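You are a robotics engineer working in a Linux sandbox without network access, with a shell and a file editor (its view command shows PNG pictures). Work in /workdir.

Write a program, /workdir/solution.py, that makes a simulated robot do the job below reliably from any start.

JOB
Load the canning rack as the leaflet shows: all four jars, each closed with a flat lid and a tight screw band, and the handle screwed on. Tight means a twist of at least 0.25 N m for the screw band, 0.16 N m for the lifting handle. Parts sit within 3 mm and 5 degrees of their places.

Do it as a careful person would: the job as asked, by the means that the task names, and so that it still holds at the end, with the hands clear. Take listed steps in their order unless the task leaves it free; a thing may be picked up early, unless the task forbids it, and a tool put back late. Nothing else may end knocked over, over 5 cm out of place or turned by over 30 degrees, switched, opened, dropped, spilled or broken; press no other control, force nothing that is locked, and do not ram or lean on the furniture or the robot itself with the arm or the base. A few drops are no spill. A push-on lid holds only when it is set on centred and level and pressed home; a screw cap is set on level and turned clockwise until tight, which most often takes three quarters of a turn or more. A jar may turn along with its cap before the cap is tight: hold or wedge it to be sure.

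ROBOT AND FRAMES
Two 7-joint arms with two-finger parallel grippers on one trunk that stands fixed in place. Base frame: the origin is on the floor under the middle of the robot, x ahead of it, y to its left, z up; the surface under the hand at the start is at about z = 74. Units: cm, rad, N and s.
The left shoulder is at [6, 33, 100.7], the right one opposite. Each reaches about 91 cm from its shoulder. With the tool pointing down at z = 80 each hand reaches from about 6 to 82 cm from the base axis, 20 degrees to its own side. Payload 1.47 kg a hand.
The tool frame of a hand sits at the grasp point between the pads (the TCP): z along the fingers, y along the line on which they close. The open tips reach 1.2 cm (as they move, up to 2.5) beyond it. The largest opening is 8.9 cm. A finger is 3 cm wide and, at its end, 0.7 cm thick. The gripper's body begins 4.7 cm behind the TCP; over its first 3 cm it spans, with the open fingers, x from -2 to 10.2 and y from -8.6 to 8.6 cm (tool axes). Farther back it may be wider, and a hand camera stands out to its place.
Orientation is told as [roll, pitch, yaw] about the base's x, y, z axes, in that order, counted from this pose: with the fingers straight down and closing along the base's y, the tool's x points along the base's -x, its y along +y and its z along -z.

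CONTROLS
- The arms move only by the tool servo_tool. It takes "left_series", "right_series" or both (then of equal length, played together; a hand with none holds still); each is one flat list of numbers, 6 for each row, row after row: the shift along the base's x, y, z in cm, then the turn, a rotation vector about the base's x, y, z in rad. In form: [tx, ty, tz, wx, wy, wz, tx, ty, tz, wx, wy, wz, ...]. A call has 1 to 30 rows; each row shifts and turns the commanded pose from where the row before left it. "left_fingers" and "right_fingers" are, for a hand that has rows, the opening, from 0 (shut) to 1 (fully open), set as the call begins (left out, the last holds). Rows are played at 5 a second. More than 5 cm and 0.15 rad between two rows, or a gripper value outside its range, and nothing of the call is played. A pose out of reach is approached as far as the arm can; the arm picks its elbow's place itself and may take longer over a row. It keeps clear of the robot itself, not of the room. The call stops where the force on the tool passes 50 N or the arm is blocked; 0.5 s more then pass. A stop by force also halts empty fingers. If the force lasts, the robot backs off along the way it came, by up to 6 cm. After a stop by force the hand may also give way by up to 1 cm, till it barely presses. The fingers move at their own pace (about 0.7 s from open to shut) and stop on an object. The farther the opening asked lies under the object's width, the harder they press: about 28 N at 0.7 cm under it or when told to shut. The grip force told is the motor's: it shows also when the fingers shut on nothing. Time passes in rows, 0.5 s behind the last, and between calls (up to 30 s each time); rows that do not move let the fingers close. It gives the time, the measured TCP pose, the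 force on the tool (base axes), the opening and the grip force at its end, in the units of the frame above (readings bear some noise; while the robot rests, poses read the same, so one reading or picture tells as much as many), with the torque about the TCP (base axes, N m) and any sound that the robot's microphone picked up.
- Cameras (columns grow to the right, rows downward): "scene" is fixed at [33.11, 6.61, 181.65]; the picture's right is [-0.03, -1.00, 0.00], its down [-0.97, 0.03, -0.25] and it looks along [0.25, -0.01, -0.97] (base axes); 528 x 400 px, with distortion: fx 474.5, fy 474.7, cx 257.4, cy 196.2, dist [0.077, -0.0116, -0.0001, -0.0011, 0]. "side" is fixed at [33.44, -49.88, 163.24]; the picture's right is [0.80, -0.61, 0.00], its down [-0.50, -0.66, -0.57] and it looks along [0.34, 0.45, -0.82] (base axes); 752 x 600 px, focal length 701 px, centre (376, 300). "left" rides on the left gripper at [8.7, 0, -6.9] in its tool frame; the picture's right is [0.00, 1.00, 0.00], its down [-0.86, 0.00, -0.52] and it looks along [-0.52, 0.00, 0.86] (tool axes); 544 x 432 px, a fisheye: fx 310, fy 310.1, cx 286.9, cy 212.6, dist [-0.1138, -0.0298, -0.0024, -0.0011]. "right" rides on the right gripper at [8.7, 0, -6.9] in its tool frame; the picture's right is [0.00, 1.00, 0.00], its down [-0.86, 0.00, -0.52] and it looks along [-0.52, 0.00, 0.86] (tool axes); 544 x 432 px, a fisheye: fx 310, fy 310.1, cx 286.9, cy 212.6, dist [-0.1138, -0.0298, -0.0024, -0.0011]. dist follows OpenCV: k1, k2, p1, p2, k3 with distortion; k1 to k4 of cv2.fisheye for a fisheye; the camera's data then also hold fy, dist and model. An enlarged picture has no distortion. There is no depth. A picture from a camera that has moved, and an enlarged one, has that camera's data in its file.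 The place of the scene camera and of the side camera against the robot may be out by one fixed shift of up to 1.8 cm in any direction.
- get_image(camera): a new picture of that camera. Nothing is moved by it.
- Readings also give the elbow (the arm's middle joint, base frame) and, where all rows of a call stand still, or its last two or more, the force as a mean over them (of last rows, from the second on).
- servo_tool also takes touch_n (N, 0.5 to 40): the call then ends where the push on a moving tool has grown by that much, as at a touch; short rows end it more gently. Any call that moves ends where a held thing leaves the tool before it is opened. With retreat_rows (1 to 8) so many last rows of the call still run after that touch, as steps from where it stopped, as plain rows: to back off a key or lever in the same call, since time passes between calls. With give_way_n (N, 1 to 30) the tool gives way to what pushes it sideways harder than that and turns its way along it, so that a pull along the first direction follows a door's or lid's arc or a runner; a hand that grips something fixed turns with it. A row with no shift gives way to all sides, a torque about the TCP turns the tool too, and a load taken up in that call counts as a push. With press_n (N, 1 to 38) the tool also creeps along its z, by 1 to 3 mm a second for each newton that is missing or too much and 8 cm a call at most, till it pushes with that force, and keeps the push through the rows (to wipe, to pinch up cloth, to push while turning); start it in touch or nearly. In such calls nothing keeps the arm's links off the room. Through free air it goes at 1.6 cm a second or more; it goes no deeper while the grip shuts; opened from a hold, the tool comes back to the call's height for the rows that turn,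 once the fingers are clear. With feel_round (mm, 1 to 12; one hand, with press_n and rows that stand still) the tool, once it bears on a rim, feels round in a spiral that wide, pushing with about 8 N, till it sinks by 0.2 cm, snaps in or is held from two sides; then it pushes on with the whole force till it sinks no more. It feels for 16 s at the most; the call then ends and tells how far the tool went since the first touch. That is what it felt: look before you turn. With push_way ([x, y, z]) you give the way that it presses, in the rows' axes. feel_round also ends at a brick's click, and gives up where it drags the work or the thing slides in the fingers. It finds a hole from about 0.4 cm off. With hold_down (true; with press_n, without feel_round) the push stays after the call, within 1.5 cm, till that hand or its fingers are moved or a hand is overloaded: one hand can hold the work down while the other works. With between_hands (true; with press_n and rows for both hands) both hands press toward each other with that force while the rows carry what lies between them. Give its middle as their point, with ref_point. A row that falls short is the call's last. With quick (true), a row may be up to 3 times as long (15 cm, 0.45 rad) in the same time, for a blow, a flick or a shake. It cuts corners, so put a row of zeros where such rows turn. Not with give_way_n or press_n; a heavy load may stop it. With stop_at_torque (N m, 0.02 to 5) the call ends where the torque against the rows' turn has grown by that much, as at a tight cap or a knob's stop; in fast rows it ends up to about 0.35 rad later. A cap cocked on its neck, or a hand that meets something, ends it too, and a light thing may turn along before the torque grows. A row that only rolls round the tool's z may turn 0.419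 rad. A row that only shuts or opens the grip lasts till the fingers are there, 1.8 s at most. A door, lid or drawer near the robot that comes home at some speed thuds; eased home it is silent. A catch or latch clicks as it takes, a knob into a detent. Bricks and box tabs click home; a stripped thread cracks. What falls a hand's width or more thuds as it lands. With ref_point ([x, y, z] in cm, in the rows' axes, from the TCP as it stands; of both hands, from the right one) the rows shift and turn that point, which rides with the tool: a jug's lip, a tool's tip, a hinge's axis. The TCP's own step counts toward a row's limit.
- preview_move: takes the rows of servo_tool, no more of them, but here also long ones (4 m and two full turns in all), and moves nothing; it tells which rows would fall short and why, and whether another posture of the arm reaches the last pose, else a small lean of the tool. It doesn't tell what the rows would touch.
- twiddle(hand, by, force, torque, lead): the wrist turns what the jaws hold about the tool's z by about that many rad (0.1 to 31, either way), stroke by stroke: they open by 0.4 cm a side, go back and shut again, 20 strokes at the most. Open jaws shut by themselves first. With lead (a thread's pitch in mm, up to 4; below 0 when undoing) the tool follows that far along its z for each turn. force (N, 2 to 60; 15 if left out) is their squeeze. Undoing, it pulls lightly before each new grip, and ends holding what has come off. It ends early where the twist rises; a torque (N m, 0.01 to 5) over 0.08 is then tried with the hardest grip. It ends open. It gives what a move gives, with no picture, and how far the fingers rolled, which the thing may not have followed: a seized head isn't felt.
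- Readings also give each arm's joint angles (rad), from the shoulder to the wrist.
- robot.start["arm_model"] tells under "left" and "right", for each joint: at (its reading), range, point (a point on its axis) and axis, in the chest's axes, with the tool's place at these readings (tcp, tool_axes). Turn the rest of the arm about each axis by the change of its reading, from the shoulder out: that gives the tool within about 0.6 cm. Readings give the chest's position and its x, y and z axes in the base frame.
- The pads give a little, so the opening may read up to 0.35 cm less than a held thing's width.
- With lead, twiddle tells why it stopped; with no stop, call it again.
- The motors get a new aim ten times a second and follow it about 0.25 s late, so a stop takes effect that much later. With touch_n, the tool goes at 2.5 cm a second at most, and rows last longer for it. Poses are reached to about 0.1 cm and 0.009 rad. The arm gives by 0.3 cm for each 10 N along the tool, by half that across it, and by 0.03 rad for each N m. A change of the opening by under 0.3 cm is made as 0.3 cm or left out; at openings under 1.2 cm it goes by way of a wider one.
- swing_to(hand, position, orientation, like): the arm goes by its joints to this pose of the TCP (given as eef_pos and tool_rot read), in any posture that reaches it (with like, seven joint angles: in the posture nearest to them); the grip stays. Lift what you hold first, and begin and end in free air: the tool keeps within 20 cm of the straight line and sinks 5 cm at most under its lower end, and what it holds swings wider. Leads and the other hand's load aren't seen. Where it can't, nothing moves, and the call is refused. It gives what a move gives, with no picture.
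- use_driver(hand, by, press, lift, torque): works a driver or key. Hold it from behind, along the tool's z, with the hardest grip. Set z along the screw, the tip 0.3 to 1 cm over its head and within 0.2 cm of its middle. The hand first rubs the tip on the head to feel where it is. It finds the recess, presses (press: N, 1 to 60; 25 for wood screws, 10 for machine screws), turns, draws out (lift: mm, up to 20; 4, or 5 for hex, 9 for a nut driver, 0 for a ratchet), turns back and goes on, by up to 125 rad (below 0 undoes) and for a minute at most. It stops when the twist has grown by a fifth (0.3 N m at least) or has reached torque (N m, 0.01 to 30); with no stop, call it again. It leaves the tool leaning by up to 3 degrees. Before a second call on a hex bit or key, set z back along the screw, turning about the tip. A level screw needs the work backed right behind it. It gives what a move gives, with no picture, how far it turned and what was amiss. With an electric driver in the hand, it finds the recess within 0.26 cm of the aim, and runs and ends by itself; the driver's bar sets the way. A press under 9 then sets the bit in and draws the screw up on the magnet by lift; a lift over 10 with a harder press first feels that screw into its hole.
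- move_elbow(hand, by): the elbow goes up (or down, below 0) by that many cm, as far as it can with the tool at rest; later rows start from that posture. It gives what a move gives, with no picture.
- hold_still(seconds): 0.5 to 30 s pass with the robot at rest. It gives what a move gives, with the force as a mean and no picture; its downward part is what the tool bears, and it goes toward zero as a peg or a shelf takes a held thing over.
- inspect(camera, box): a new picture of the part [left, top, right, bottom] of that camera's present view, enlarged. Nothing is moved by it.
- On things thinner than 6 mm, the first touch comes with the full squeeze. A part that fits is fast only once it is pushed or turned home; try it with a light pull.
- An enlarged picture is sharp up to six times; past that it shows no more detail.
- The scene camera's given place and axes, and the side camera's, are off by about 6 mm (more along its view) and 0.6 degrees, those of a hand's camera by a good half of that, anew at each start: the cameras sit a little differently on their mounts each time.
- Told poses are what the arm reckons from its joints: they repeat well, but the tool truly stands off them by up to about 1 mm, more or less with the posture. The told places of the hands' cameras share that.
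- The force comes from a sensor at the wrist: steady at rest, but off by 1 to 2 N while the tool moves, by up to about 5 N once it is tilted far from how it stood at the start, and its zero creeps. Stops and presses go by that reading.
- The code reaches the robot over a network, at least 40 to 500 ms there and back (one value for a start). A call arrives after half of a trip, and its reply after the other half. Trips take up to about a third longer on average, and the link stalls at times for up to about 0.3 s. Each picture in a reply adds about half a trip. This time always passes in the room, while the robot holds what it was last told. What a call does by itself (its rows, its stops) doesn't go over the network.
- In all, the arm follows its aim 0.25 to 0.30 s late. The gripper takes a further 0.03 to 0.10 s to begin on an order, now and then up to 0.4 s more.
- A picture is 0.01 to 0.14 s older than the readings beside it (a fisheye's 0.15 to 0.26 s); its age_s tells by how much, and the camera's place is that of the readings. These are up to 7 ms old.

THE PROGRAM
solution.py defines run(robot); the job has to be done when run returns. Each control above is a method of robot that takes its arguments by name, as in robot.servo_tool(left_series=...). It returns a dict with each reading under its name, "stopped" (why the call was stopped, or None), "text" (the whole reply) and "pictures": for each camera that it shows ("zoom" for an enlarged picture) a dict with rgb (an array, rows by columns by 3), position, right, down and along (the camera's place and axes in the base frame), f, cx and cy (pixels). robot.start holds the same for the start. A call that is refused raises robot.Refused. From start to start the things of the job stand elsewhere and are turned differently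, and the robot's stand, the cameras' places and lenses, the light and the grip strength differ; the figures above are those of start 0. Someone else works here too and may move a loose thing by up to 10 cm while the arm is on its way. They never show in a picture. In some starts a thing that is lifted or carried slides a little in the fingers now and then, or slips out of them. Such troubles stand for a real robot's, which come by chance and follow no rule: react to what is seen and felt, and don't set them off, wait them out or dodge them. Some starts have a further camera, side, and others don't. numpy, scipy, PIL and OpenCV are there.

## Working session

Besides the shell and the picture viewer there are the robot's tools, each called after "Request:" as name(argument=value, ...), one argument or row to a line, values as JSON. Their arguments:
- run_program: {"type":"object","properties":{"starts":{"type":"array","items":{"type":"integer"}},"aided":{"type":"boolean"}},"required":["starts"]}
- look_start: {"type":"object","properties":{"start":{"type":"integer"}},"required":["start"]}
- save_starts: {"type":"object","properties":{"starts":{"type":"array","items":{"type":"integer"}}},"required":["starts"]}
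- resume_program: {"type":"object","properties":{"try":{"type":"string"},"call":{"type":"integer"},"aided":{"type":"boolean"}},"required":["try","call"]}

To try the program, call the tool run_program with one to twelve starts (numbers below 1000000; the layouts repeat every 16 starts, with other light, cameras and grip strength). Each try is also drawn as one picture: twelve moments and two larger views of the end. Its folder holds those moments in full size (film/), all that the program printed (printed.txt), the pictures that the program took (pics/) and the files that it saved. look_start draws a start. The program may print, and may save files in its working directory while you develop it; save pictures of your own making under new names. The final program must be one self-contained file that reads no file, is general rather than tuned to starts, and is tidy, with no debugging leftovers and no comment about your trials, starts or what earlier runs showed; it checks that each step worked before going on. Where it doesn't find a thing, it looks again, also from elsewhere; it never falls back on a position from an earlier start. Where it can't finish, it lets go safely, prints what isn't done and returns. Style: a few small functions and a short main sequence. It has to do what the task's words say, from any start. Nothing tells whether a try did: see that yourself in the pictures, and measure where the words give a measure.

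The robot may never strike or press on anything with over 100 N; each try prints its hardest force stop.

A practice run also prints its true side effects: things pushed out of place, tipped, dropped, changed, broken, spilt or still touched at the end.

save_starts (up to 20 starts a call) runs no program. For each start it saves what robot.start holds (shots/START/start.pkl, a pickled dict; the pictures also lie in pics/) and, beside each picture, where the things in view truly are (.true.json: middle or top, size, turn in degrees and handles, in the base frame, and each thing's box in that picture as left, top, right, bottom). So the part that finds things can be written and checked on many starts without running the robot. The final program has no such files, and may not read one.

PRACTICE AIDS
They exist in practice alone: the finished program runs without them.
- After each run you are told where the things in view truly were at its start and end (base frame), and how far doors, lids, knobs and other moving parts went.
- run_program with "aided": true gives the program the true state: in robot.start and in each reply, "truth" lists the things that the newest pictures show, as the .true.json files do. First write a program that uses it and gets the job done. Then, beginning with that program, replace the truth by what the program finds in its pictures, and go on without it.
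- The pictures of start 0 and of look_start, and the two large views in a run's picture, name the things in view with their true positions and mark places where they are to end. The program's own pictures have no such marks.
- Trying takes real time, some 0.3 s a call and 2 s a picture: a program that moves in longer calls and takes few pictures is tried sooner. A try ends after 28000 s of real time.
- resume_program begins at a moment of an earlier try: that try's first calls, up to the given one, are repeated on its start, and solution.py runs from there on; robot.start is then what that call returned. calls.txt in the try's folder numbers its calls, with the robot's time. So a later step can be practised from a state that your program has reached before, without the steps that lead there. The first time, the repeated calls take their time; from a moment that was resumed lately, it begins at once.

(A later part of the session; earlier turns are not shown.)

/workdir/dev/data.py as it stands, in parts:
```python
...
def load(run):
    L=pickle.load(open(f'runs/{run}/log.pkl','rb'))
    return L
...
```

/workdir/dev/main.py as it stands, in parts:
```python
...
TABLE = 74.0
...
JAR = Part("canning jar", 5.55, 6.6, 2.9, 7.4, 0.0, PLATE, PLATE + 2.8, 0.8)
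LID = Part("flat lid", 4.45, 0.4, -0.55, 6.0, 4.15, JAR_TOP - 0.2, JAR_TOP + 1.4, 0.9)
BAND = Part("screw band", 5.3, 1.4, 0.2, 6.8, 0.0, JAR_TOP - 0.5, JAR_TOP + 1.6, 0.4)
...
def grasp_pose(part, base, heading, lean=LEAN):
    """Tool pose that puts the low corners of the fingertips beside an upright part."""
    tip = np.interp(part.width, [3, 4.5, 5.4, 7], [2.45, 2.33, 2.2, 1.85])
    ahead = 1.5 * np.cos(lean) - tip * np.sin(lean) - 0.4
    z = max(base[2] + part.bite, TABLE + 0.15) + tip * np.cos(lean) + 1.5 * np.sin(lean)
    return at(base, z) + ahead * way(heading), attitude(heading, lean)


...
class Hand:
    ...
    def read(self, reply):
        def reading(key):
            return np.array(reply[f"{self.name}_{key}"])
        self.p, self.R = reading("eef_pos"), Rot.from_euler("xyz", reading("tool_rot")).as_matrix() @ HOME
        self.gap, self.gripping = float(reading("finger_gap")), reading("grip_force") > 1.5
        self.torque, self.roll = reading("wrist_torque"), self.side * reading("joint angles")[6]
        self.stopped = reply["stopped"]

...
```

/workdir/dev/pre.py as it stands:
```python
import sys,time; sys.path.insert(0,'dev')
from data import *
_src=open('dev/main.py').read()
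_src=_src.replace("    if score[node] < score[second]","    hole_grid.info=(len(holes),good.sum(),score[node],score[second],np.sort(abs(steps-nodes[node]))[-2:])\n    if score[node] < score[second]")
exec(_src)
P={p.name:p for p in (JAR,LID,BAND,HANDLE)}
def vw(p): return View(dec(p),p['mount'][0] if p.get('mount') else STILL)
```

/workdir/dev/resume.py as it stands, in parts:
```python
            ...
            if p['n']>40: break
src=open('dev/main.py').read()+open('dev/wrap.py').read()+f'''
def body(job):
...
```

```bash
cd /workdir && for d in runs/027_* runs/028_* runs/030_*; do echo -n "${d#runs/*start}:"; awk '/^>> .* install  LID/{f=1} /^>> .* install  BAND/{f=0} f' $d/trace.txt | grep -E "fingers.* 4\.[3-5][0-9]* [0-9.]+ $" | awk '{printf "%s%.0f ", $4,$NF}'; echo -n "| "; done; echo; for f in runs/023_start19 runs/023_start28 runs/025_start19 runs/013_start0 runs/006_start0; do echo $f; grep -B3 -m2 "left the tool" $f/printed.txt | cut -c1-170; done; grep -B4 -A3 "!!.*left the tool" runs/027_start3/trace.txt runs/028_start12/trace.txt runs/028_start23/trace.txt -h | cut -c1-150 | grep -v pic
```

```text
0:l18 l18 l18 l16 | 2:| 3:l19 l18 l18 l17 | 5:r18 r18 r18 r16 | 11:r17 r18 r19 r17 | 12:r6 r4 r4 r6 r5 r6 l7 | 13:r18 r18 r18 r18 | 14:r18 r18 l18 l18 | 15:l19 l18 l19 l18 | 19:l18 l18 l18 l18 | 2:r18 r18 l18 l18 | 23:r16 l16 l16 l17 | 3:l18 l18 l17 l18 | 7:r18 l18 l18 l18 | 8:r18 r18 r18 r18 | 9:r18 r18 l18 l18 | 32:l18 l18 l18 l18 | 33:r18 r18 r18 l18 | 35:l19 l18 l18 l18 | 36:r19 r18 r19 r18 | 37:r17 r18 r18 r18 | 38:l18 r18 l18 l18 | 40:r18 r17 r18 r18 | 42:l18 l18 l18 l18 | 44:r17 r18 r16 l18 | 46:r6 r5 l5 l4 | 49:r5 r5 r19 l6 | 58:l18 l19 l18 l17 | 
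runs/023_start19
455 wedge [0.2  0.19 0.15 0.33 0.34 0.41] [0.92 2.21 2.79]
460 handle (array([ 64.54, -38.43,  75.7 ]), array([ 52.76, -39.05,  75.7 ])) 0 right
   !! 468 servo_tool heard: thud
   !! 468 servo_tool stopped in row 8 (right hand): the held thing left the tool; the commanded pose is now the measured one
472 handle (array([ 58.84, -34.93,  75.6 ]), array([ 47.06, -35.55,  75.6 ])) 0 right
   !! 480 servo_tool heard: thud
   !! 480 servo_tool stopped in row 9 (right hand): the held thing left the tool; the commanded pose is now the measured one
runs/023_start28
423 wedge [0.12 0.11 0.27 0.31 0.37 0.28 0.16 0.21] [1.1  1.88 2.75]
428 handle (array([ 61.14, -34.93,  75.7 ]), array([ 66.32, -24.32,  75.7 ])) 0 right
   !! 436 servo_tool heard: thud
   !! 436 servo_tool stopped in row 15 (right hand): the held thing left the tool; the commanded pose is now the measured one
runs/025_start19
3 handle (array([ 64.54, -38.43,  75.7 ]), array([ 52.76, -39.05,  75.7 ])) 0 right
0 [ 61.1  -38.61  82.17] 1.01 [2.4, 0.1, -2.0] (array([-0.86,  0.1 ,  2.15]), [59.4, -38.8, 80.6], 92)
2 [ 61.07 -38.62  87.06] 1.01 [2.1, -0.2, -1.1] (array([ 2.47, -0.41,  9.09]), [59.3, -38.3, 77.8], 105)
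   !! 17 servo_tool stopped in row 1 (right hand): the held thing left the tool; the commanded pose is now the measured one
runs/013_start0
    [63.5, 11.42, 84.25] [-2.2, -0.1, 19.6] [-0.07, -0.09, -0.02] 3.6 
    [63.51, 11.4, 84.24] [-4.0, 0.7, 22.8] [-0.02, -0.05, -0.01] 3.65 
    [63.57, 11.37, 84.21] [-4.7, 1.4, 25.6] [-0.02, 0.0, -0.01] 3.67 
    [63.59, 10.87, 83.94] [-0.3, 0.4, 3.2] [0.02, -0.02, 0.0] 3.8 stopped in row 1 (left hand): the held thing left the tool; the commanded pose is now the measured one
--
    [64.08, 10.55, 82.9] [-4.4, 1.4, 23.5] [-0.05, -0.19, 0.09] 4.67 
    [64.07, 10.62, 82.12] [-0.2, -0.7, 15.3] [-0.07, -0.11, 0.02] 5.8 
    [64.08, 10.67, 81.81] [0.8, 0.0, 13.8] [0.04, -0.07, 0.04] 6.15 
    [64.16, 10.63, 82.15] [-3.6, 0.4, 10.8] [-0.08, -0.11, 0.04] 5.8 stopped in row 1 (left hand): the held thing left the tool; the commanded pose is now the measured on
runs/006_start0
    flat lid [52.0, 17.2, 76.2] -90.0 1 [76.0, 76.5]
    flat lid [52.0, 17.1, 87.0] -90.0 5 [86.6, 87.4]
    flat lid [63.9, 11.5, 82.8] -90.0 5 [82.4, 83.2]
set t 34.7 left [63.92, 11.36, 84.19] [-0.002, -0.002, 3.142] F [-0.2, 0.2, 0.1] T [-0.03, -0.01, 0.0] gap 0.4 26.1 q [0.513, 0.637, -0.201, 1.525, 0.14, 0.995, 0.276] st
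      . 51 servo l ['left_fingers'] [80.87 27.74 79.51] [0.   0.46 3.07] F [0.1 1.8 0. ] T [-0.2   0.02 -0.08] 5.57 28.0 
  = 51 grip  left JAR [80.86 27.66 74.  ] -0.073 0.450 -> True 
      . 52 servo l [] [75.2  16.34 83.32] [0.   0.45 2.91] F [-0.4  1.7  0.2] T [-0.23 -0.05 -0.1 ] 0.0 22.6 stopped in row 7 (left hand): the held th
   !! 52 servo_tool stopped in row 7 (left hand): the held thing left the tool; the commanded pose is now the measured one
  = 52 seat  left JAR 0 [-2.44  0.    4.94] 0.450 -> False 
      . 53 servo l ['left_fingers'] [75.16 16.3  86.31] [0.   0.45 2.9 ] F [-0.1  1.4  0.1] T [-0.19  0.   -0.09] 6.81 0.2 
      . 54 servo l ['left_fingers'] [67.54 11.87 87.46] [-0.    0.46  2.81] F [-0.4  1.2  0.2] T [-0.17 -0.04 -0.06] 7.41 0.1 
--
      . 55 servo l ['left_fingers'] [61.03 38.18 79.49] [ 0.    0.45 -3.05] F [-0.1 -0.3 -0.4] T [ 0.05 -0.05  0.02] 5.53 22.0 
  = 55 grip  left JAR [61.   38.21 74.  ] 0.093 0.450 -> True 
      . 56 servo l [] [62.68 18.71 83.18] [-0.01  0.45  2.92] F [ 1.1 -0.4  0.2] T [0.07 0.01 0.04] 0.0 15.6 stopped in row 9 (left hand): the held th
   !! 56 servo_tool stopped in row 9 (left hand): the held thing left the tool; the commanded pose is now the measured one
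  = 56 seat  left JAR 1 [-2.41 -0.    4.93] 0.450 -> False 
      . 57 servo l ['left_fingers'] [62.68 18.7  86.21] [-0.    0.45  2.92] F [-0.1 -0.6 -0.3] T [ 0.07 -0.03  0.04] 6.8 0.1 
      . 58 servo l ['left_fingers'] [60.22  1.08 87.49] [-0.    0.45  2.61] F [-0.2 -1.   0. ] T [ 0.13 -0.03  0.07] 7.4 0.0 
--
      . 27 servo l ['left_fingers'] [65.79 26.67 79.66] [0.   0.45 3.03] F [-0.3 -1.4  3.4] T [0.21 0.07 0.12] 5.52 26.5 
  = 27 grip  left JAR [65.8  26.62 74.  ] -0.112 0.450 -> True 
      . 28 servo l [] [68.49 18.8  83.31] [-0.    0.45  2.93] F [-0.4 -1.4  0.9] T [ 0.19 -0.02  0.12] 0.0 14.7 stopped in row 5 (left hand): the held
   !! 28 servo_tool stopped in row 5 (left hand): the held thing left the tool; the commanded pose is now the measured one
  = 28 seat  left JAR 3 [-2.44  0.    5.11] 0.450 -> False 
      . 29 servo l ['left_fingers'] [68.47 18.84 86.31] [-0.    0.45  2.93] F [-0.3 -1.2  0.9] T [0.16 0.02 0.11] 6.84 0.2 
      . 30 servo l ['left_fingers'] [70.82  1.36 87.51] [0.   0.45 2.69] F [ 0.  -1.3  0.9] T [0.19 0.03 0.1 ] 7.44 0.1 
```

```bash
cd /workdir && grep -E "^  = 1(1[4-9]|2[0-9]|3[0-2]) |pic .* 12[0-9] " runs/030_start37/trace.txt | cut -c1-150; cat > dev/moved.py <<'E'
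import sys,glob,pickle,numpy as np,re
for d in sorted(sum([glob.glob(f'runs/{a}') for a in sys.argv[1:]],[])):
    L=[p for p in pickle.load(open(f'{d}/log.pkl','rb')) if p['truth']]
    first=L[0]['truth']; rk=[t for t in first if t['name']=='canning rack'][0]['centre']; known=[(t['name'],t['centre']) for t in first]; out=[]
    for p in L[1:]:
        for t in p['truth']:
            c=t['centre']
            if c[2]>77.5 or any(n==t['name'] and np.hypot(c[0]-k[0],c[1]-k[1])<2 for n,k in known): continue
            known.append((t['name'],c))
            if t['name']!='lifting handle' or p['n']<330: out.append(f"{t['name'].split()[-1]}@{p['n']}{c}")
    print(d[5:],*out)
E
python3 dev/moved.py '028_*' '030_*' '027_start[035]'
```

```text
  = 114 grip  right LID [50.04  6.76 76.  ] 0.743 0.450 -> True 
  = 114 pick  right LID [49.37  6.81 76.  ] 0.450 -> [-0.9  -0.    2.04] 
  = 116 find_rack   0.200 -> True err [0.01 0.13] 0.6
  = 116 find   JAR [75.11 -2.11 74.9 ] -> [75.07 -2.11 74.9 ] err [-0.03  0.09  0.  ]
  = 116 held_place  LID [69.79 -4.28 82.89] -> [69.83 -4.32 82.89] err [ 0.13 -0.02 -0.01]
  = 118 seat  right LID 0 [-0.88  0.05  2.05] 0.450 -> True 
      pic 32 121 right
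  = 121 find_rack   -> True err [0.03 0.07] 0.5
  = 121 find   LID [75.14 -2.17 81.3 ] -> [75.02 -2.02 81.3 ] err [ 0.02  0.08 -0.  ]
  = 121 place  right LID 0 [-0.88  0.05  2.05] 0.450 -> True 
  = 121 install  LID 0 -> None 
      pic 33 123 right
  = 123 find   LID [ 79.8  -39.44  76.  ] -> None 
  = 123 pick  right LID [ 79.8  -39.44  76.  ] 0.450 -> None 
      pic 34 126 scene
  = 126 search  LID  -> [[ 79.48 -39.45  76.  ] [49.22 -1.07 76.  ]] 
      pic 35 128 right
  = 128 find   LID [49.22 -1.07 76.  ] -> [50.07 -1.2  76.  ] err [ 0.07  0.1  -0.  ]
  = 131 grip  right LID [50.07 -1.2  76.  ] 0.637 0.450 -> True 
  = 131 pick  right LID [49.22 -1.07 76.  ] 0.450 -> [-0.93  0.    2.09] 
027_start0 stand@5[52.0, 5.0, 75.0]
027_start3 stand@5[48.3, 0.1, 75.0] jar@55[78.8, 23.2, 77.3] band@331[93.9, -30.2, 74.7]
027_start5 stand@5[50.0, -5.3, 75.0]
028_start11 stand@5[48.6, -8.1, 75.0]
028_start12 stand@5[52.0, 0.0, 75.0]
028_start13 stand@5[57.3, -9.7, 75.0]
028_start14 stand@5[47.4, 8.9, 75.0]
028_start15 stand@5[55.0, 15.5, 75.0]
028_start19 stand@5[48.3, 0.1, 75.0] band@189[58.7, -19.5, 74.7]
028_start2 stand@5[51.0, 7.0, 75.0] rack@457[72.5, 1.5, 75.4]
028_start23 stand@5[53.9, -3.6, 75.0] jar@31[65.1, 23.9, 77.3]
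028_start3 stand@5[48.3, 0.1, 75.0]
028_start7 stand@5[53.9, -3.6, 75.0]
028_start8 stand@5[52.0, -14.7, 75.0]
028_start9 stand@5[52.9, -2.0, 75.0]
030_start32 stand@5[52.0, 5.0, 75.0] band@183[82.7, -12.2, 74.7]
030_start33 stand@5[50.4, -8.4, 75.0] jar@57[52.4, 20.3, 77.3]
030_start35 stand@5[48.3, 0.1, 75.0] band@308[93.7, -29.6, 74.7] band@320[60.0, -14.1, 74.7]
030_start36 stand@5[48.0, -6.1, 75.0]
030_start37 stand@5[50.0, -5.3, 75.0] jar@43[40.1, 0.4, 77.3]
030_start38 stand@5[52.0, 0.0, 75.0]
030_start40 stand@5[52.0, -14.7, 75.0]
030_start42 stand@5[51.4, 9.7, 75.0]
030_start44 stand@5[52.0, 0.0, 75.0]
030_start46 stand@5[47.4, 8.9, 75.0]
030_start49 stand@5[50.4, -8.4, 75.0]
030_start58 stand@5[51.4, 9.7, 75.0]
```

```bash
cd /workdir && python3 dev/resume.py 031_start0 87 '    h = job.hands[0]; base = np.array([58.7, -1.2, 74.0])
    for lean, dz, shut in (.45, -.15, 4.0), (.45, -.15, 0), (.45, -.3, 4.0), (.45, -.3, 0), (.45, -.45, 4.0), (.3, -.15, 4.0), (.3, -.3, 4.0), (.15, -.15, 4.0), (.15, -.3, 4.0), (0, -.15, 4.0):
        hd = h.outward(base)
        seen = job.find(job.look_down(h, base, 6.0, hd, .45), LID, base); base = seen
        p, R = grasp_pose(LID, seen, hd, lean)
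        ok = h.close_on(78, p + dz * UP, R, shut, 4.45); z = h.p[2] - p[2]; F = SPY[0].state["left_ft_force"]; g = h.gap, SPY[0].state["left_grip_force"]
        h.move((h.p + 3 * UP, h.R)); h.look()
        t = min([t for t in SPY[0].truth if t["name"] == "flat lid"], key=lambda t: apart(t["centre"], base), default=None)
        print(lean, dz, shut, ok, round(z, 2), F, g, h.gap, t and (t["centre"], t["tilt"]))
        h.move((h.p - 2.6 * UP, h.R)); h.let_go(4.45)'
```

```text
(no output)
```

Request:
resume_program(
  try="031_start0",
  call=87,
  aided=true,
)

```text
start 0: the program ran to its end; ended at 294 s after 92 calls; force stops 0; side effects: none; picture: runs/032_start0/film.png
truly, at the start (base frame, cm): canning rack middle [69.5, 8.1, 75.4], turned 105.0 degrees; canning jar middle [70.3, 33.3, 77.3], turned -16.0 degrees; flat lid middle [52.0, 17.0, 76.2], turned -90.0 degrees; canning jar middle [66.4, 25.3, 77.3], turned -177.0 degrees; flat lid middle [52.0, 9.0, 76.2], turned -90.0 degrees; canning jar middle [79.8, 46.5, 77.3], turned 151.0 degrees; flat lid middle [52.0, 1.0, 76.2], turned -90.0 degrees; canning jar middle [86.8, 34.0, 77.3], turned 166.0 degrees; flat lid middle [52.0, -7.0, 76.2], turned -90.0 degrees; screw band middle [61.1, -14.5, 74.7], turned -176.0 degrees; screw band middle [80.7, -21.1, 74.7], turned -177.0 degrees; screw band middle [42.1, -3.6, 74.7], turned 98.0 degrees; screw band middle [51.7, -17.6, 74.7], turned 9.0 degrees; lifting handle middle [63.0, -36.6, 75.7], turned 157.0 degrees; lid stand middle [52.0, 5.0, 75.0], turned -90.0 degrees
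truly, at the end (base frame, cm): canning rack middle [69.9, 8.1, 75.4], turned 104.0 degrees; canning jar middle [75.6, 4.8, 78.2], turned -38.0 degrees; flat lid middle [52.0, 17.0, 76.2], turned -90.0 degrees; canning jar middle [66.5, 2.4, 78.2], turned 135.0 degrees; flat lid middle [52.0, 9.0, 76.2], turned -90.0 degrees; canning jar middle [73.4, 13.8, 78.2], turned 125.0 degrees; flat lid middle [59.1, -0.1, 74.2], turned -178.0 degrees; canning jar middle [64.3, 11.5, 78.2], turned 146.0 degrees; flat lid middle [52.0, -7.0, 76.2], turned -90.0 degrees; screw band middle [61.1, -14.5, 74.7], turned -176.0 degrees; screw band middle [80.7, -21.1, 74.7], turned -177.0 degrees; screw band middle [42.1, -3.6, 74.7], turned 98.0 degrees; screw band middle [51.7, -17.6, 74.7], turned 9.0 degrees; lifting handle middle [63.0, -36.6, 75.7], turned 157.0 degrees
0.45 -0.15 4.0 True -0.08 [0.1, 0.3, 0.0] (4.4, 17.7) 4.4 ([58.7, -1.1, 77.2], 179)
0.45 -0.15 0 True -0.06 [-0.1, 0.1, 2.3] (4.4, 28.8) 4.4 ([58.7, -1.0, 77.2], 179)
0.45 -0.3 4.0 True -0.08 [-0.3, -0.5, 2.8] (4.45, 18.0) 4.45 ([58.8, -0.9, 77.1], 180)
0.45 -0.3 0 True -0.06 [0.7, 0.3, 3.0] (4.4, 27.3) 4.4 ([58.8, -0.8, 77.0], 180)
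0.45 -0.45 4.0 True -0.09 [0.0, 0.6, 4.1] (4.4, 18.4) 4.4 ([58.8, -0.7, 77.0], 180)
0.3 -0.15 4.0 False 0.16 [-1.4, -0.8, 4.8] (3.95, 9.1) 4.0 ([59.1, -0.1, 74.2], 180)
0.3 -0.3 4.0 True -0.05 [-1.3, 0.6, 3.5] (4.45, 18.9) 4.45 ([59.1, -0.2, 77.1], 179)
0.15 -0.15 4.0 False 0.14 [-0.9, 0.2, 4.3] (3.95, 0.3) 3.95 ([59.1, -0.1, 74.2], 180)
0.15 -0.3 4.0 False 0.18 [-1.4, -1.3, 0.9] (6.08, 0.1) 6.08 ([59.1, -0.1, 74.2], 180)
0 -0.15 4.0 False 0.54 [-1.1, 0.2, 1.4] (6.08, 0.0) 6.08 ([59.1, -0.1, 74.2], 180)
DONE 88
```

```bash
cd /workdir && python3 - <<'E'
s=open('dev/main.py').read()
s=s.replace("z = max(base[2] + part.bite, TABLE + 0.15) +","z = max(base[2] + part.bite, TABLE) +")
s=s.replace("-0.55, 6.0, 4.15,","-0.55, 6.0, 4.0,")
open('dev/main.py','w').write(s)
E
cat dev/main.py dev/wrap.py > solution.py; cat dev/data.py
```

```text
import pickle, glob, cv2, numpy as np
np.set_printoptions(precision=2,suppress=True,linewidth=200)
RUNS=sorted(f[5:-8] for f in glob.glob('runs/02[23]_*/log.pkl'))
def load(run):
    L=pickle.load(open(f'runs/{run}/log.pkl','rb'))
    return L
def dec(p):
    q=dict(p); q['rgb']=cv2.imdecode(p['rgb'],1); return q
def trues(T,name): return [t for t in T if t['name']==name]
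def uses(p,kind): return [u for u in p['use'] if u[0]==kind]
def montage(ims,cols,out='v/a.png'):
    ims=[np.clip(i,0,255).astype(np.uint8) for i in ims]
    while len(ims)%cols: ims.append(np.zeros_like(ims[0]))
    cv2.imwrite(out,np.vstack([np.hstack(ims[i:i+cols]) for i in range(0,len(ims),cols)])[...,::-1])
try: M=pickle.load(open('dev/mounts.pkl','rb'))
except Exception: M={}
```

Request:
run_program(
  starts=[64,65,66,67,68,69,70,71,73,75,77,79],
  aided=true,
)

```text
start 64: the program ran to its end; ended at 471 s after 314 calls; force stops 0; side effects: none; picture: runs/033_start64/film.png
truly, at the start (base frame, cm): canning rack middle [69.5, 8.1, 75.4], turned 105.0 degrees; canning jar middle [70.3, 33.3, 77.3], turned -16.0 degrees; flat lid middle [52.0, 17.0, 76.2], turned -90.0 degrees; canning jar middle [66.4, 25.3, 77.3], turned -177.0 degrees; flat lid middle [52.0, 9.0, 76.2], turned -90.0 degrees; canning jar middle [79.8, 46.5, 77.3], turned 151.0 degrees; flat lid middle [52.0, 1.0, 76.2], turned -90.0 degrees; canning jar middle [86.8, 34.0, 77.3], turned 166.0 degrees; flat lid middle [52.0, -7.0, 76.2], turned -90.0 degrees; screw band middle [61.1, -14.5, 74.7], turned -176.0 degrees; screw band middle [80.7, -21.1, 74.7], turned -177.0 degrees; screw band middle [42.1, -3.6, 74.7], turned 98.0 degrees; screw band middle [51.7, -17.6, 74.7], turned 9.0 degrees; lifting handle middle [63.0, -36.6, 75.7], turned 157.0 degrees; lid stand middle [52.0, 5.0, 75.0], turned -90.0 degrees
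truly, at the end (base frame, cm): canning rack middle [69.7, 17.6, 75.4], turned 135.0 degrees; canning jar middle [61.0, 25.8, 77.8], turned -25.0 degrees; flat lid middle [57.9, 34.0, 74.2], turned -72.0 degrees; canning jar middle [69.8, 10.9, 78.2], turned 165.0 degrees; flat lid middle [56.0, 26.9, 74.2], turned -23.0 degrees; canning jar middle [70.2, 25.2, 79.0], turned 108.0 degrees; flat lid middle [69.8, 10.9, 81.5], turned -53.0 degrees; canning jar middle [62.9, 17.6, 78.2], turned -179.0 degrees; flat lid middle [52.0, -7.0, 76.2], turned -90.0 degrees; screw band middle [61.1, -14.5, 74.7], turned -176.0 degrees; screw band middle [80.7, -21.1, 74.7], turned -177.0 degrees; screw band middle [42.1, -3.6, 74.7], turned 98.0 degrees; screw band middle [51.7, -17.6, 74.7], turned 9.0 degrees; lifting handle middle [63.0, -36.6, 75.7], turned 157.0 degrees
FAILED 311 Trouble('a flat lid could not be put in its place')

start 65: the program ran to its end; ended at 1297 s after 677 calls; force stops 0; side effects: none; picture: runs/033_start65/film.png
truly, at the start (base frame, cm): canning rack middle [71.7, -4.6, 75.4], turned 100.0 degrees; canning jar middle [60.3, 12.9, 77.3], turned -52.0 degrees; flat lid middle [51.5, 3.6, 76.2], turned -95.0 degrees; canning jar middle [72.8, 34.1, 77.3], turned -32.0 degrees; flat lid middle [50.8, -4.4, 76.2], turned -95.0 degrees; canning jar middle [60.9, 25.0, 77.3], turned 80.0 degrees; flat lid middle [50.0, -12.3, 76.2], turned -95.0 degrees; canning jar middle [81.0, 12.5, 77.3], turned 159.0 degrees; flat lid middle [49.3, -20.3, 76.2], turned -95.0 degrees; screw band middle [61.6, -25.6, 74.7], turned 8.0 degrees; screw band middle [60.9, -36.5, 74.7], turned -91.0 degrees; screw band middle [76.2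, -25.4, 74.7], turned 98.0 degrees; screw band middle [78.9, -38.1, 74.7], turned -98.0 degrees; lifting handle middle [63.9, -41.7, 75.7], turned 55.0 degrees; lid stand middle [50.4, -8.4, 75.0], turned -95.0 degrees
truly, at the end (base frame, cm): canning rack middle [73.3, -4.1, 75.4], turned 84.0 degrees; canning jar middle [68.2, -8.2, 78.2], turned -126.0 degrees; flat lid middle [69.1, 1.0, 81.5], turned -147.0 degrees; canning jar middle [78.4, 0.0, 78.2], turned 164.0 degrees; flat lid middle [77.5, -9.3, 81.5], turned 120.0 degrees; canning jar middle [69.2, 1.0, 78.2], turned 7.0 degrees; flat lid middle [68.2, -8.1, 81.5], turned -169.0 degrees; canning jar middle [77.4, -9.2, 78.2], turned 9.0 degrees; flat lid middle [78.5, 0.0, 81.5], turned 155.0 degrees; screw band middle [78.4, 0.0, 81.2], turned 159.0 degrees; screw band middle [68.2, -8.2, 81.2], turned 142.0 degrees; screw band middle [69.2, 1.0, 81.2], turned -21.0 degrees; screw band middle [77.4, -9.2, 81.2], turned 50.0 degrees; lifting handle middle [73.3, -4.1, 81.6], turned 135.0 degrees
DONE 674

start 66: the program ran to its end; ended at 1045 s after 511 calls; force stops 0; side effects: none; picture: runs/033_start66/film.png
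truly, at the start (base frame, cm): canning rack middle [70.7, 2.4, 75.4], turned 174.0 degrees; canning jar middle [88.1, 30.2, 77.3], turned 174.0 degrees; flat lid middle [51.3, 19.0, 76.2], turned -91.0 degrees; canning jar middle [62.2, 18.6, 77.3], turned -87.0 degrees; flat lid middle [51.1, 11.0, 76.2], turned -91.0 degrees; canning jar middle [78.3, 26.1, 77.3], turned -52.0 degrees; flat lid middle [50.9, 3.0, 76.2], turned -91.0 degrees; canning jar middle [55.8, 28.1, 77.3], turned -81.0 degrees; flat lid middle [50.7, -5.0, 76.2], turned -91.0 degrees; screw band middle [76.5, -22.7, 74.7], turned 87.0 degrees; screw band middle [66.0, -23.8, 74.7], turned 171.0 degrees; screw band middle [59.6, -13.8, 74.7], turned -177.0 degrees; screw band middle [55.2, -40.7, 74.7], turned -48.0 degrees; lifting handle middle [45.3, -20.2, 75.7], turned -160.0 degrees; lid stand middle [51.0, 7.0, 75.0], turned -91.0 degrees
truly, at the end (base frame, cm): canning rack middle [70.6, 2.9, 75.4], turned 164.0 degrees; canning jar middle [76.3, 6.2, 78.2], turned 19.0 degrees; flat lid middle [67.2, 8.7, 81.5], turned -139.0 degrees; canning jar middle [73.9, -2.8, 78.2], turned -135.0 degrees; flat lid middle [76.3, 6.2, 81.5], turned 141.0 degrees; canning jar middle [64.8, -0.3, 78.2], turned -116.0 degrees; flat lid middle [64.8, -0.2, 81.5], turned -141.0 degrees; canning jar middle [67.2, 8.7, 78.2], turned -137.0 degrees; flat lid middle [73.9, -2.9, 81.5], turned -128.0 degrees; screw band middle [76.3, 6.2, 81.2], turned -126.0 degrees; screw band middle [64.8, -0.3, 81.2], turned 58.0 degrees; screw band middle [73.9, -2.8, 81.2], turned 64.0 degrees; screw band middle [67.2, 8.7, 81.2], turned -139.0 degrees; lifting handle middle [70.6, 2.9, 81.6], turned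 -144.0 degrees
DONE 508

start 67: the program ran to its end; ended at 1044 s after 457 calls; force stops 0; side effects: none; picture: runs/033_start67/film.png
truly, at the start (base frame, cm): canning rack middle [67.7, 5.4, 75.4], turned 4.0 degrees; canning jar middle [37.5, -6.3, 77.3], turned -167.0 degrees; flat lid middle [48.3, 12.1, 76.2], turned -90.0 degrees; canning jar middle [69.1, 23.8, 77.3], turned -21.0 degrees; flat lid middle [48.3, 4.1, 76.2], turned -90.0 degrees; canning jar middle [80.8, 27.8, 77.3], turned -42.0 degrees; flat lid middle [48.3, -3.9, 76.2], turned -90.0 degrees; canning jar middle [56.8, 21.3, 77.3], turned 169.0 degrees; flat lid middle [48.3, -11.9, 76.2], turned -90.0 degrees; screw band middle [90.3, -35.4, 74.7], turned 18.0 degrees; screw band middle [51.8, -21.3, 74.7], turned 97.0 degrees; screw band middle [71.9, -18.2, 74.7], turned 98.0 degrees; screw band middle [74.4, -26.7, 74.7], turned 70.0 degrees; lifting handle middle [59.4, -38.7, 75.7], turned 3.0 degrees; lid stand middle [48.3, 0.1, 75.0], turned -90.0 degrees
truly, at the end (base frame, cm): canning rack middle [68.2, 5.2, 75.4], turned 3.0 degrees; canning jar middle [63.1, 9.6, 78.2], turned 177.0 degrees; flat lid middle [72.6, 10.0, 81.5], turned -117.0 degrees; canning jar middle [73.1, 0.6, 78.2], turned -138.0 degrees; flat lid middle [73.0, 0.6, 81.5], turned 178.0 degrees; canning jar middle [72.5, 10.1, 78.2], turned -93.0 degrees; flat lid middle [63.7, 0.2, 81.5], turned -124.0 degrees; canning jar middle [63.7, 0.2, 78.2], turned 108.0 degrees; flat lid middle [63.2, 9.5, 81.5], turned -110.0 degrees; screw band middle [63.1, 9.6, 81.2], turned -89.0 degrees; screw band middle [63.7, 0.2, 81.2], turned -29.0 degrees; screw band middle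 [73.1, 0.6, 81.2], turned -55.0 degrees; screw band middle [72.5, 10.1, 81.2], turned -36.0 degrees; lifting handle middle [68.2, 5.2, 81.6], turned -133.0 degrees
DONE 454

start 68: the program ran to its end; ended at 986 s after 463 calls; force stops 0; side effects: none; picture: runs/033_start68/film.png
truly, at the start (base frame, cm): canning rack middle [73.3, -14.1, 75.4], turned -92.0 degrees; canning jar middle [73.2, 2.3, 77.3], turned 119.0 degrees; flat lid middle [51.7, 5.3, 76.2], turned -108.0 degrees; canning jar middle [61.5, 30.6, 77.3], turned 140.0 degrees; flat lid middle [49.2, -2.3, 76.2], turned -108.0 degrees; canning jar middle [63.5, 11.5, 77.3], turned 137.0 degrees; flat lid middle [46.7, -9.9, 76.2], turned -108.0 degrees; canning jar middle [46.0, 15.9, 77.3], turned 52.0 degrees; flat lid middle [44.2, -17.5, 76.2], turned -108.0 degrees; screw band middle [58.4, -46.5, 74.7], turned 15.0 degrees; screw band middle [64.1, -31.8, 74.7], turned -16.0 degrees; screw band middle [74.0, -29.8, 74.7], turned -85.0 degrees; screw band middle [89.7, -40.0, 74.7], turned 28.0 degrees; lifting handle middle [46.7, -35.9, 75.7], turned -46.0 degrees; lid stand middle [48.0, -6.1, 75.0], turned -108.0 degrees
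truly, at the end (base frame, cm): canning rack middle [72.9, -14.0, 75.4], turned -100.0 degrees; canning jar middle [76.8, -19.3, 78.2], turned -13.0 degrees; flat lid middle [69.1, -8.6, 81.5], turned -178.0 degrees; canning jar middle [69.0, -8.6, 78.2], turned 58.0 degrees; flat lid middle [78.3, -10.2, 81.5], turned -165.0 degrees; canning jar middle [67.5, -17.8, 78.2], turned 58.0 degrees; flat lid middle [76.8, -19.4, 81.5], turned 116.0 degrees; canning jar middle [78.3, -10.2, 78.2], turned -18.0 degrees; flat lid middle [67.6, -17.7, 81.5], turned -171.0 degrees; screw band middle [69.0, -8.6, 81.2], turned -98.0 degrees; screw band middle [67.5, -17.8, 81.2], turned -157.0 degrees; screw band middle [76.8, -19.3, 81.2], turned 69.0 degrees; screw band middle [78.3, -10.2, 81.2], turned -84.0 degrees; lifting handle middle [72.9, -14.0, 81.6], turned -173.0 degrees
DONE 460

start 69: the program ran to its end; ended at 187 s after 107 calls; force stops 0; side effects: none; picture: runs/033_start69/film.png
truly, at the start (base frame, cm): canning rack middle [70.4, -6.7, 75.4], turned -2.0 degrees; canning jar middle [60.3, 16.3, 77.3], turned 67.0 degrees; flat lid middle [49.9, 6.7, 76.2], turned -90.0 degrees; canning jar middle [65.0, 29.3, 77.3], turned 100.0 degrees; flat lid middle [50.0, -1.3, 76.2], turned -90.0 degrees; canning jar middle [39.3, -5.8, 77.3], turned 139.0 degrees; flat lid middle [50.0, -9.3, 76.2], turned -90.0 degrees; canning jar middle [75.1, 17.2, 77.3], turned -9.0 degrees; flat lid middle [50.0, -17.3, 76.2], turned -90.0 degrees; screw band middle [55.8, -36.1, 74.7], turned 65.0 degrees; screw band middle [66.3, -31.4, 74.7], turned -62.0 degrees; screw band middle [79.4, -28.9, 74.7], turned 76.0 degrees; screw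 band middle [55.2, -27.1, 74.7], turned 150.0 degrees; lifting handle middle [80.4, -44.7, 75.7], turned 102.0 degrees; lid stand middle [50.0, -5.3, 75.0], turned -90.0 degrees
truly, at the end (base frame, cm): canning rack middle [70.4, -6.7, 75.4], turned -2.0 degrees; canning jar middle [75.0, -11.4, 78.2], turned 41.0 degrees; flat lid middle [49.9, 6.7, 76.2], turned -90.0 degrees; canning jar middle [75.2, -2.1, 78.2], turned 75.0 degrees; flat lid middle [50.0, -1.3, 76.2], turned -90.0 degrees; canning jar middle [65.6, -11.2, 78.2], turned 120.0 degrees; flat lid middle [50.0, -9.3, 76.2], turned -90.0 degrees; canning jar middle [74.7, 4.7, 77.0], turned -10.0 degrees; flat lid middle [50.0, -17.3, 76.2], turned -90.0 degrees; screw band middle [55.8, -36.1, 74.7], turned 65.0 degrees; screw band middle [66.3, -31.4, 74.7], turned -62.0 degrees; screw band middle [79.4, -28.9, 74.7], turned 76.0 degrees; screw band middle [55.2, -27.1, 74.7], turned 150.0 degrees; lifting handle middle [80.4, -44.7, 75.7], turned 102.0 degrees
FAILED 105 Trouble('no canning jar was found')

start 70: the program ran to its end; ended at 1130 s after 607 calls; force stops 0; side effects: none; picture: runs/033_start70/film.png
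truly, at the start (base frame, cm): canning rack middle [68.7, 4.6, 75.4], turned 12.0 degrees; canning jar middle [44.0, 3.6, 77.3], turned 152.0 degrees; flat lid middle [52.0, 12.0, 76.2], turned -90.0 degrees; canning jar middle [69.6, 28.2, 77.3], turned -75.0 degrees; flat lid middle [52.0, 4.0, 76.2], turned -90.0 degrees; canning jar middle [84.3, 28.5, 77.3], turned 62.0 degrees; flat lid middle [52.0, -4.0, 76.2], turned -90.0 degrees; canning jar middle [59.9, 25.1, 77.3], turned -123.0 degrees; flat lid middle [52.0, -12.0, 76.2], turned -90.0 degrees; screw band middle [69.9, -23.5, 74.7], turned 162.0 degrees; screw band middle [61.6, -39.7, 74.7], turned -120.0 degrees; screw band middle [68.8, -12.1, 74.7], turned -89.0 degrees; screw band middle [85.3, -34.2, 74.7], turned 178.0 degrees; lifting handle middle [79.8, -41.6, 75.7], turned -9.0 degrees; lid stand middle [52.0, 0.0, 75.0], turned -90.0 degrees
truly, at the end (base frame, cm): canning rack middle [69.0, 4.8, 75.4], turned 9.0 degrees; canning jar middle [65.2, -0.5, 78.2], turned -23.0 degrees; flat lid middle [73.0, 10.2, 81.5], turned -135.0 degrees; canning jar middle [74.5, 0.9, 78.2], turned 120.0 degrees; flat lid middle [65.2, -0.6, 81.5], turned 101.0 degrees; canning jar middle [63.8, 8.7, 78.2], turned 3.0 degrees; flat lid middle [74.4, 1.0, 81.5], turned 134.0 degrees; canning jar middle [73.0, 10.2, 78.2], turned 173.0 degrees; flat lid middle [63.9, 8.7, 81.5], turned -108.0 degrees; screw band middle [65.2, -0.5, 81.2], turned -74.0 degrees; screw band middle [63.8, 8.7, 81.2], turned 150.0 degrees; screw band middle [74.5, 0.9, 81.2], turned 35.0 degrees; screw band middle [73.0, 10.2, 81.2], turned 64.0 degrees; lifting handle middle [64.1, -42.1, 75.7], turned -94.0 degrees
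FAILED 606 Trouble('the lifting handle could not be stood up')

start 71: the program ran to its end; ended at 1325 s after 674 calls; force stops 0; side effects: none; picture: runs/033_start71/film.png
truly, at the start (base frame, cm): canning rack middle [70.9, 4.4, 75.4], turned 176.0 degrees; canning jar middle [42.0, 18.9, 77.3], turned -108.0 degrees; flat lid middle [55.0, 8.4, 76.2], turned -95.0 degrees; canning jar middle [78.0, 31.0, 77.3], turned -52.0 degrees; flat lid middle [54.3, 0.4, 76.2], turned -95.0 degrees; canning jar middle [54.8, 20.8, 77.3], turned -174.0 degrees; flat lid middle [53.6, -7.6, 76.2], turned -95.0 degrees; canning jar middle [65.8, 26.7, 77.3], turned 51.0 degrees; flat lid middle [52.8, -15.5, 76.2], turned -95.0 degrees; screw band middle [70.8, -27.8, 74.7], turned -154.0 degrees; screw band middle [55.5, -26.4, 74.7], turned 24.0 degrees; screw band middle [74.9, -16.3, 74.7], turned -102.0 degrees; screw band middle [91.2, -36.8, 74.7], turned 163.0 degrees; lifting handle middle [53.2, -39.1, 75.7], turned 40.0 degrees; lid stand middle [53.9, -3.6, 75.0], turned -95.0 degrees
truly, at the end (base frame, cm): canning rack middle [70.8, 4.1, 75.4], turned 160.0 degrees; canning jar middle [67.9, 10.0, 78.2], turned -50.0 degrees; flat lid middle [64.9, 1.2, 81.5], turned -158.0 degrees; canning jar middle [76.8, 6.9, 78.2], turned 153.0 degrees; flat lid middle [73.7, -1.9, 81.5], turned 131.0 degrees; canning jar middle [64.8, 1.2, 78.2], turned 110.0 degrees; flat lid middle [76.9, 6.8, 81.5], turned 150.0 degrees; canning jar middle [73.8, -1.9, 78.2], turned -93.0 degrees; flat lid middle [68.0, 10.0, 81.5], turned -11.0 degrees; screw band middle [64.8, 1.2, 81.2], turned 74.0 degrees; screw band middle [76.8, 6.9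, 81.2], turned -174.0 degrees; screw band middle [73.8, -1.9, 81.2], turned 49.0 degrees; screw band middle [67.9, 10.0, 81.2], turned 167.0 degrees; lifting handle middle [70.8, 4.1, 81.6], turned 102.0 degrees
DONE 671

start 73: the program ran to its end; ended at 1379 s after 591 calls; force stops 0; side effects: none; picture: runs/033_start73/film.png
truly, at the start (base frame, cm): canning rack middle [69.5, -3.9, 75.4], turned -173.0 degrees; canning jar middle [71.9, 32.4, 77.3], turned 129.0 degrees; flat lid middle [52.9, 10.0, 76.2], turned -90.0 degrees; canning jar middle [82.8, 23.0, 77.3], turned 154.0 degrees; flat lid middle [52.9, 2.0, 76.2], turned -90.0 degrees; canning jar middle [71.6, 20.7, 77.3], turned 118.0 degrees; flat lid middle [52.8, -6.0, 76.2], turned -90.0 degrees; canning jar middle [56.5, 26.9, 77.3], turned 93.0 degrees; flat lid middle [52.8, -14.0, 76.2], turned -90.0 degrees; screw band middle [38.2, -12.6, 74.7], turned -7.0 degrees; screw band middle [61.5, -48.0, 74.7], turned -166.0 degrees; screw band middle [89.3, -34.7, 74.7], turned -29.0 degrees; screw band middle [69.1, -36.2, 74.7], turned -32.0 degrees; lifting handle middle [78.6, -25.0, 75.7], turned -15.0 degrees; lid stand middle [52.9, -2.0, 75.0], turned -90.0 degrees
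truly, at the end (base frame, cm): canning rack middle [72.0, -4.1, 75.4], turned 167.0 degrees; canning jar middle [77.6, -0.6, 78.2], turned 68.0 degrees; flat lid middle [77.6, -0.5, 81.5], turned -127.0 degrees; canning jar middle [75.5, -9.7, 78.2], turned -180.0 degrees; flat lid middle [68.4, 1.5, 81.5], turned -139.0 degrees; canning jar middle [66.3, -7.6, 78.2], turned 44.0 degrees; flat lid middle [66.4, -7.5, 81.5], turned -159.0 degrees; canning jar middle [68.4, 1.5, 78.2], turned 16.0 degrees; flat lid middle [75.4, -9.7, 81.5], turned -45.0 degrees; screw band middle [66.3, -7.6, 81.2], turned -159.0 degrees; screw band middle [77.6, -0.6, 81.2], turned 110.0 degrees; screw band middle [68.4, 1.5, 81.2], turned -145.0 degrees; screw band middle [75.5, -9.7, 81.2], turned -59.0 degrees; lifting handle middle [72.0, -4.1, 81.6], turned -138.0 degrees
DONE 588

start 75: the program ran to its end; ended at 1145 s after 500 calls; force stops 0; side effects: none; picture: runs/033_start75/film.png
truly, at the start (base frame, cm): canning rack middle [72.6, -9.9, 75.4], turned 122.0 degrees; canning jar middle [39.9, -6.4, 77.3], turned -171.0 degrees; flat lid middle [48.3, 3.9, 76.2], turned -89.0 degrees; canning jar middle [55.1, 13.8, 77.3], turned 161.0 degrees; flat lid middle [48.5, -4.1, 76.2], turned -89.0 degrees; canning jar middle [68.5, 13.3, 77.3], turned -168.0 degrees; flat lid middle [48.7, -12.1, 76.2], turned -89.0 degrees; canning jar middle [80.3, 12.8, 77.3], turned -125.0 degrees; flat lid middle [48.8, -20.1, 76.2], turned -89.0 degrees; screw band middle [61.8, -29.7, 74.7], turned -11.0 degrees; screw band middle [66.7, -37.7, 74.7], turned -165.0 degrees; screw band middle [73.7, -48.6, 74.7], turned 84.0 degrees; screw band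 middle [80.4, -36.8, 74.7], turned -2.0 degrees; lifting handle middle [39.8, -34.6, 75.7], turned 53.0 degrees; lid stand middle [48.6, -8.1, 75.0], turned -89.0 degrees
truly, at the end (base frame, cm): canning rack middle [73.4, -9.6, 75.4], turned 117.0 degrees; canning jar middle [67.2, -7.6, 78.2], turned 134.0 degrees; flat lid middle [67.2, -7.6, 81.5], turned -145.0 degrees; canning jar middle [75.4, -3.4, 78.2], turned -3.0 degrees; flat lid middle [75.5, -3.4, 81.5], turned 115.0 degrees; canning jar middle [71.4, -15.9, 78.2], turned 132.0 degrees; flat lid middle [79.8, -11.7, 81.5], turned -134.0 degrees; canning jar middle [79.7, -11.7, 78.2], turned -165.0 degrees; flat lid middle [71.5, -15.9, 81.5], turned -125.0 degrees; screw band middle [71.4, -15.9, 81.2], turned -132.0 degrees; screw band middle [75.4, -3.4, 81.2], turned -18.0 degrees; screw band middle [67.2, -7.6, 81.2], turned -16.0 degrees; screw band middle [79.7, -11.7, 81.2], turned -104.0 degrees; lifting handle middle [73.4, -9.6, 81.6], turned -153.0 degrees
DONE 497

start 77: the program ran to its end; ended at 1487 s after 685 calls; force stops 0; side effects: none; picture: runs/033_start77/film.png
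truly, at the start (base frame, cm): canning rack middle [74.3, -11.8, 75.4], turned 72.0 degrees; canning jar middle [59.9, 27.7, 77.3], turned -69.0 degrees; flat lid middle [57.2, 2.3, 76.2], turned -90.0 degrees; canning jar middle [70.7, 19.5, 77.3], turned 40.0 degrees; flat lid middle [57.3, -5.7, 76.2], turned -90.0 degrees; canning jar middle [80.3, 13.0, 77.3], turned -13.0 degrees; flat lid middle [57.3, -13.7, 76.2], turned -90.0 degrees; canning jar middle [44.9, 8.5, 77.3], turned 59.0 degrees; flat lid middle [57.3, -21.7, 76.2], turned -90.0 degrees; screw band middle [50.0, -16.0, 74.7], turned 95.0 degrees; screw band middle [75.9, -36.3, 74.7], turned 23.0 degrees; screw band middle [61.9, -50.0, 74.7], turned -151.0 degrees; screw band middle [87.7, -36.0, 74.7], turned 77.0 degrees; lifting handle middle [54.1, -36.7, 75.7], turned -76.0 degrees; lid stand middle [57.3, -9.7, 75.0], turned -90.0 degrees
truly, at the end (base frame, cm): canning rack middle [73.7, -10.3, 75.4], turned 60.0 degrees; canning jar middle [71.9, -4.0, 78.2], turned -14.0 degrees; flat lid middle [71.8, -4.0, 81.5], turned -19.0 degrees; canning jar middle [80.0, -8.6, 78.2], turned -60.0 degrees; flat lid middle [80.1, -8.6, 81.5], turned -178.0 degrees; canning jar middle [75.4, -16.7, 78.2], turned 9.0 degrees; flat lid middle [75.4, -16.7, 81.5], turned -69.0 degrees; canning jar middle [67.2, -12.1, 78.2], turned -17.0 degrees; flat lid middle [67.3, -12.1, 81.5], turned -129.0 degrees; screw band middle [67.2, -12.1, 81.2], turned -47.0 degrees; screw band middle [75.4, -16.7, 81.2], turned -17.0 degrees; screw band middle [71.9, -4.0, 81.2], turned -124.0 degrees; screw band middle [80.0, -8.6, 81.2], turned -72.0 degrees; lifting handle middle [73.7, -10.3, 81.6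], turned -171.0 degrees
DONE 682

start 79: the program ran to its end; ended at 1152 s after 555 calls; force stops 0; side effects: none; picture: runs/033_start79/film.png
truly, at the start (base frame, cm): canning rack middle [72.9, 7.9, 75.4], turned 98.0 degrees; canning jar middle [77.0, 36.7, 77.3], turned 71.0 degrees; flat lid middle [53.8, 27.5, 76.2], turned -84.0 degrees; canning jar middle [64.7, 25.3, 77.3], turned -90.0 degrees; flat lid middle [54.6, 19.5, 76.2], turned -84.0 degrees; canning jar middle [60.1, 40.0, 77.3], turned 85.0 degrees; flat lid middle [55.4, 11.5, 76.2], turned -84.0 degrees; canning jar middle [43.0, 22.9, 77.3], turned 108.0 degrees; flat lid middle [56.1, 3.6, 76.2], turned -84.0 degrees; screw band middle [40.6, 9.6, 74.7], turned 61.0 degrees; screw band middle [69.7, -33.0, 74.7], turned -35.0 degrees; screw band middle [60.5, -9.0, 74.7], turned -180.0 degrees; screw band middle [85.9, -21.3, 74.7], turned -18.0 degrees; lifting handle middle [46.3, -8.4, 75.7], turned -25.0 degrees; lid stand middle [55.0, 15.5, 75.0], turned -84.0 degrees
truly, at the end (base frame, cm): canning rack middle [73.5, 7.7, 75.4], turned 93.0 degrees; canning jar middle [78.0, 12.7, 78.2], turned -48.0 degrees; flat lid middle [68.6, 12.2, 81.5], turned 108.0 degrees; canning jar middle [78.5, 3.4, 78.2], turned 132.0 degrees; flat lid middle [78.0, 12.8, 81.5], turned -172.0 degrees; canning jar middle [68.6, 12.3, 78.2], turned -92.0 degrees; flat lid middle [69.2, 2.9, 81.5], turned -110.0 degrees; canning jar middle [69.1, 2.8, 78.2], turned 60.0 degrees; flat lid middle [78.5, 3.4, 81.5], turned 155.0 degrees; screw band middle [78.0, 12.7, 81.2], turned -115.0 degrees; screw band middle [68.6, 12.3, 81.2], turned 112.0 degrees; screw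 band middle [78.5, 3.4, 81.2], turned -26.0 degrees; screw band middle [69.1, 2.8, 81.2], turned -130.0 degrees; lifting handle middle [73.5, 7.7, 81.6], turned -125.0 degrees
DONE 552
```

```bash
cd /workdir; python3 dev/summ.py 033 | sed 's/nofind@[0-9]*:H0 lift:H0/lift/g' | cut -c1-300
```

```text
033_start64 FAILED  4:8.46 dz0.8 t46 4:25.22 dz7.3 4:33.90 dz6.5 1:54.61 dz5.9 t92 | | noplace@94:L3 nofind@101:L3 nofind@103:L3 nofind@105:L3 nofind@107:L3 set_:L3 LEFT@108:L3 noplace@111:L3 nofind@113:L3 nofind@120:L3 nofind@122:L3 nofind@124:L3 nofind@126:L3 set_:L3 noplace@131:L3 nofind@138:L3 n
033_start65 DONE  4:0.09 4:0.18 4:0.09 1:0.00 | .36 .28 .37 .36 .02 .29 .37 .28 | lift THUD@548:H0 LEFT@548:H0 lift
033_start66 DONE  4:0.19 4:0.19 4:0.19 1:0.00 | .39 .40 .29 .41 .41 .28 | feel:J2 feel:J0 feel:J1 lift
033_start67 DONE  4:0.18 4:0.21 4:0.18 1:0.00 | .36 .36 .40 .40 .27 | lift
033_start68 DONE  4:0.16 4:0.17 4:0.16 1:0.00 | .39 .34 .37 .32 .27 | lift
033_start69 FAILED  4:6.90 dz1.2 t86 4:18.12 dz5.3 4:26.72 dz6.5 1:39.29 dz5.9 t92 | | LEFT@28:J3 nofind@31:J3 nofind@33:J3 noplace@33:J3
033_start70 FAILED  4:0.16 4:0.26 4:0.16 1:47.16 dz5.9 t92 | .23 .34 .27 .47 .32 .38 | lift lift lift lift lift lift lift lift lift lift lift lift lift lift
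033_start71 DONE  4:0.20 4:0.15 4:0.20 1:0.00 | .27 .35 .44 .20 .34 .30 .31 .33 .29 | feel:J2 feel:J1 lift THUD@538:H0 LEFT@538:H0 nofind@543:H0 nofind@550:H0 nofind@556:H0 lift
033_start73 DONE  4:0.09 4:0.12 4:0.09 1:0.00 | .42 .29 .37 .34 .35 .29 | feel:J2 feel:J3 feel:J1 lift LEFT@417:H0 nofind@422:H0 lift nofind@442:H0 nofind@451:H0 nofind@462:H0 nofind@468:H0 lift
033_start75 DONE  4:0.12 4:0.15 4:0.12 1:0.00 | .33 .38 .23 .37 .38 .36 | feel:J1 lift
033_start77 DONE  4:0.13 4:0.21 4:0.13 1:0.00 | .29 .42 .36 .15 .32 .24 .28 .35 .28 | feel:J1 lift feel:H0 feel:H0 feel:H0 feel:H0 set_:H0 noplace@585:H0
033_start79 DONE  4:0.17 4:0.19 4:0.17 1:0.00 | .30 .41 .40 .37 .31 .37 .34 | lift
```

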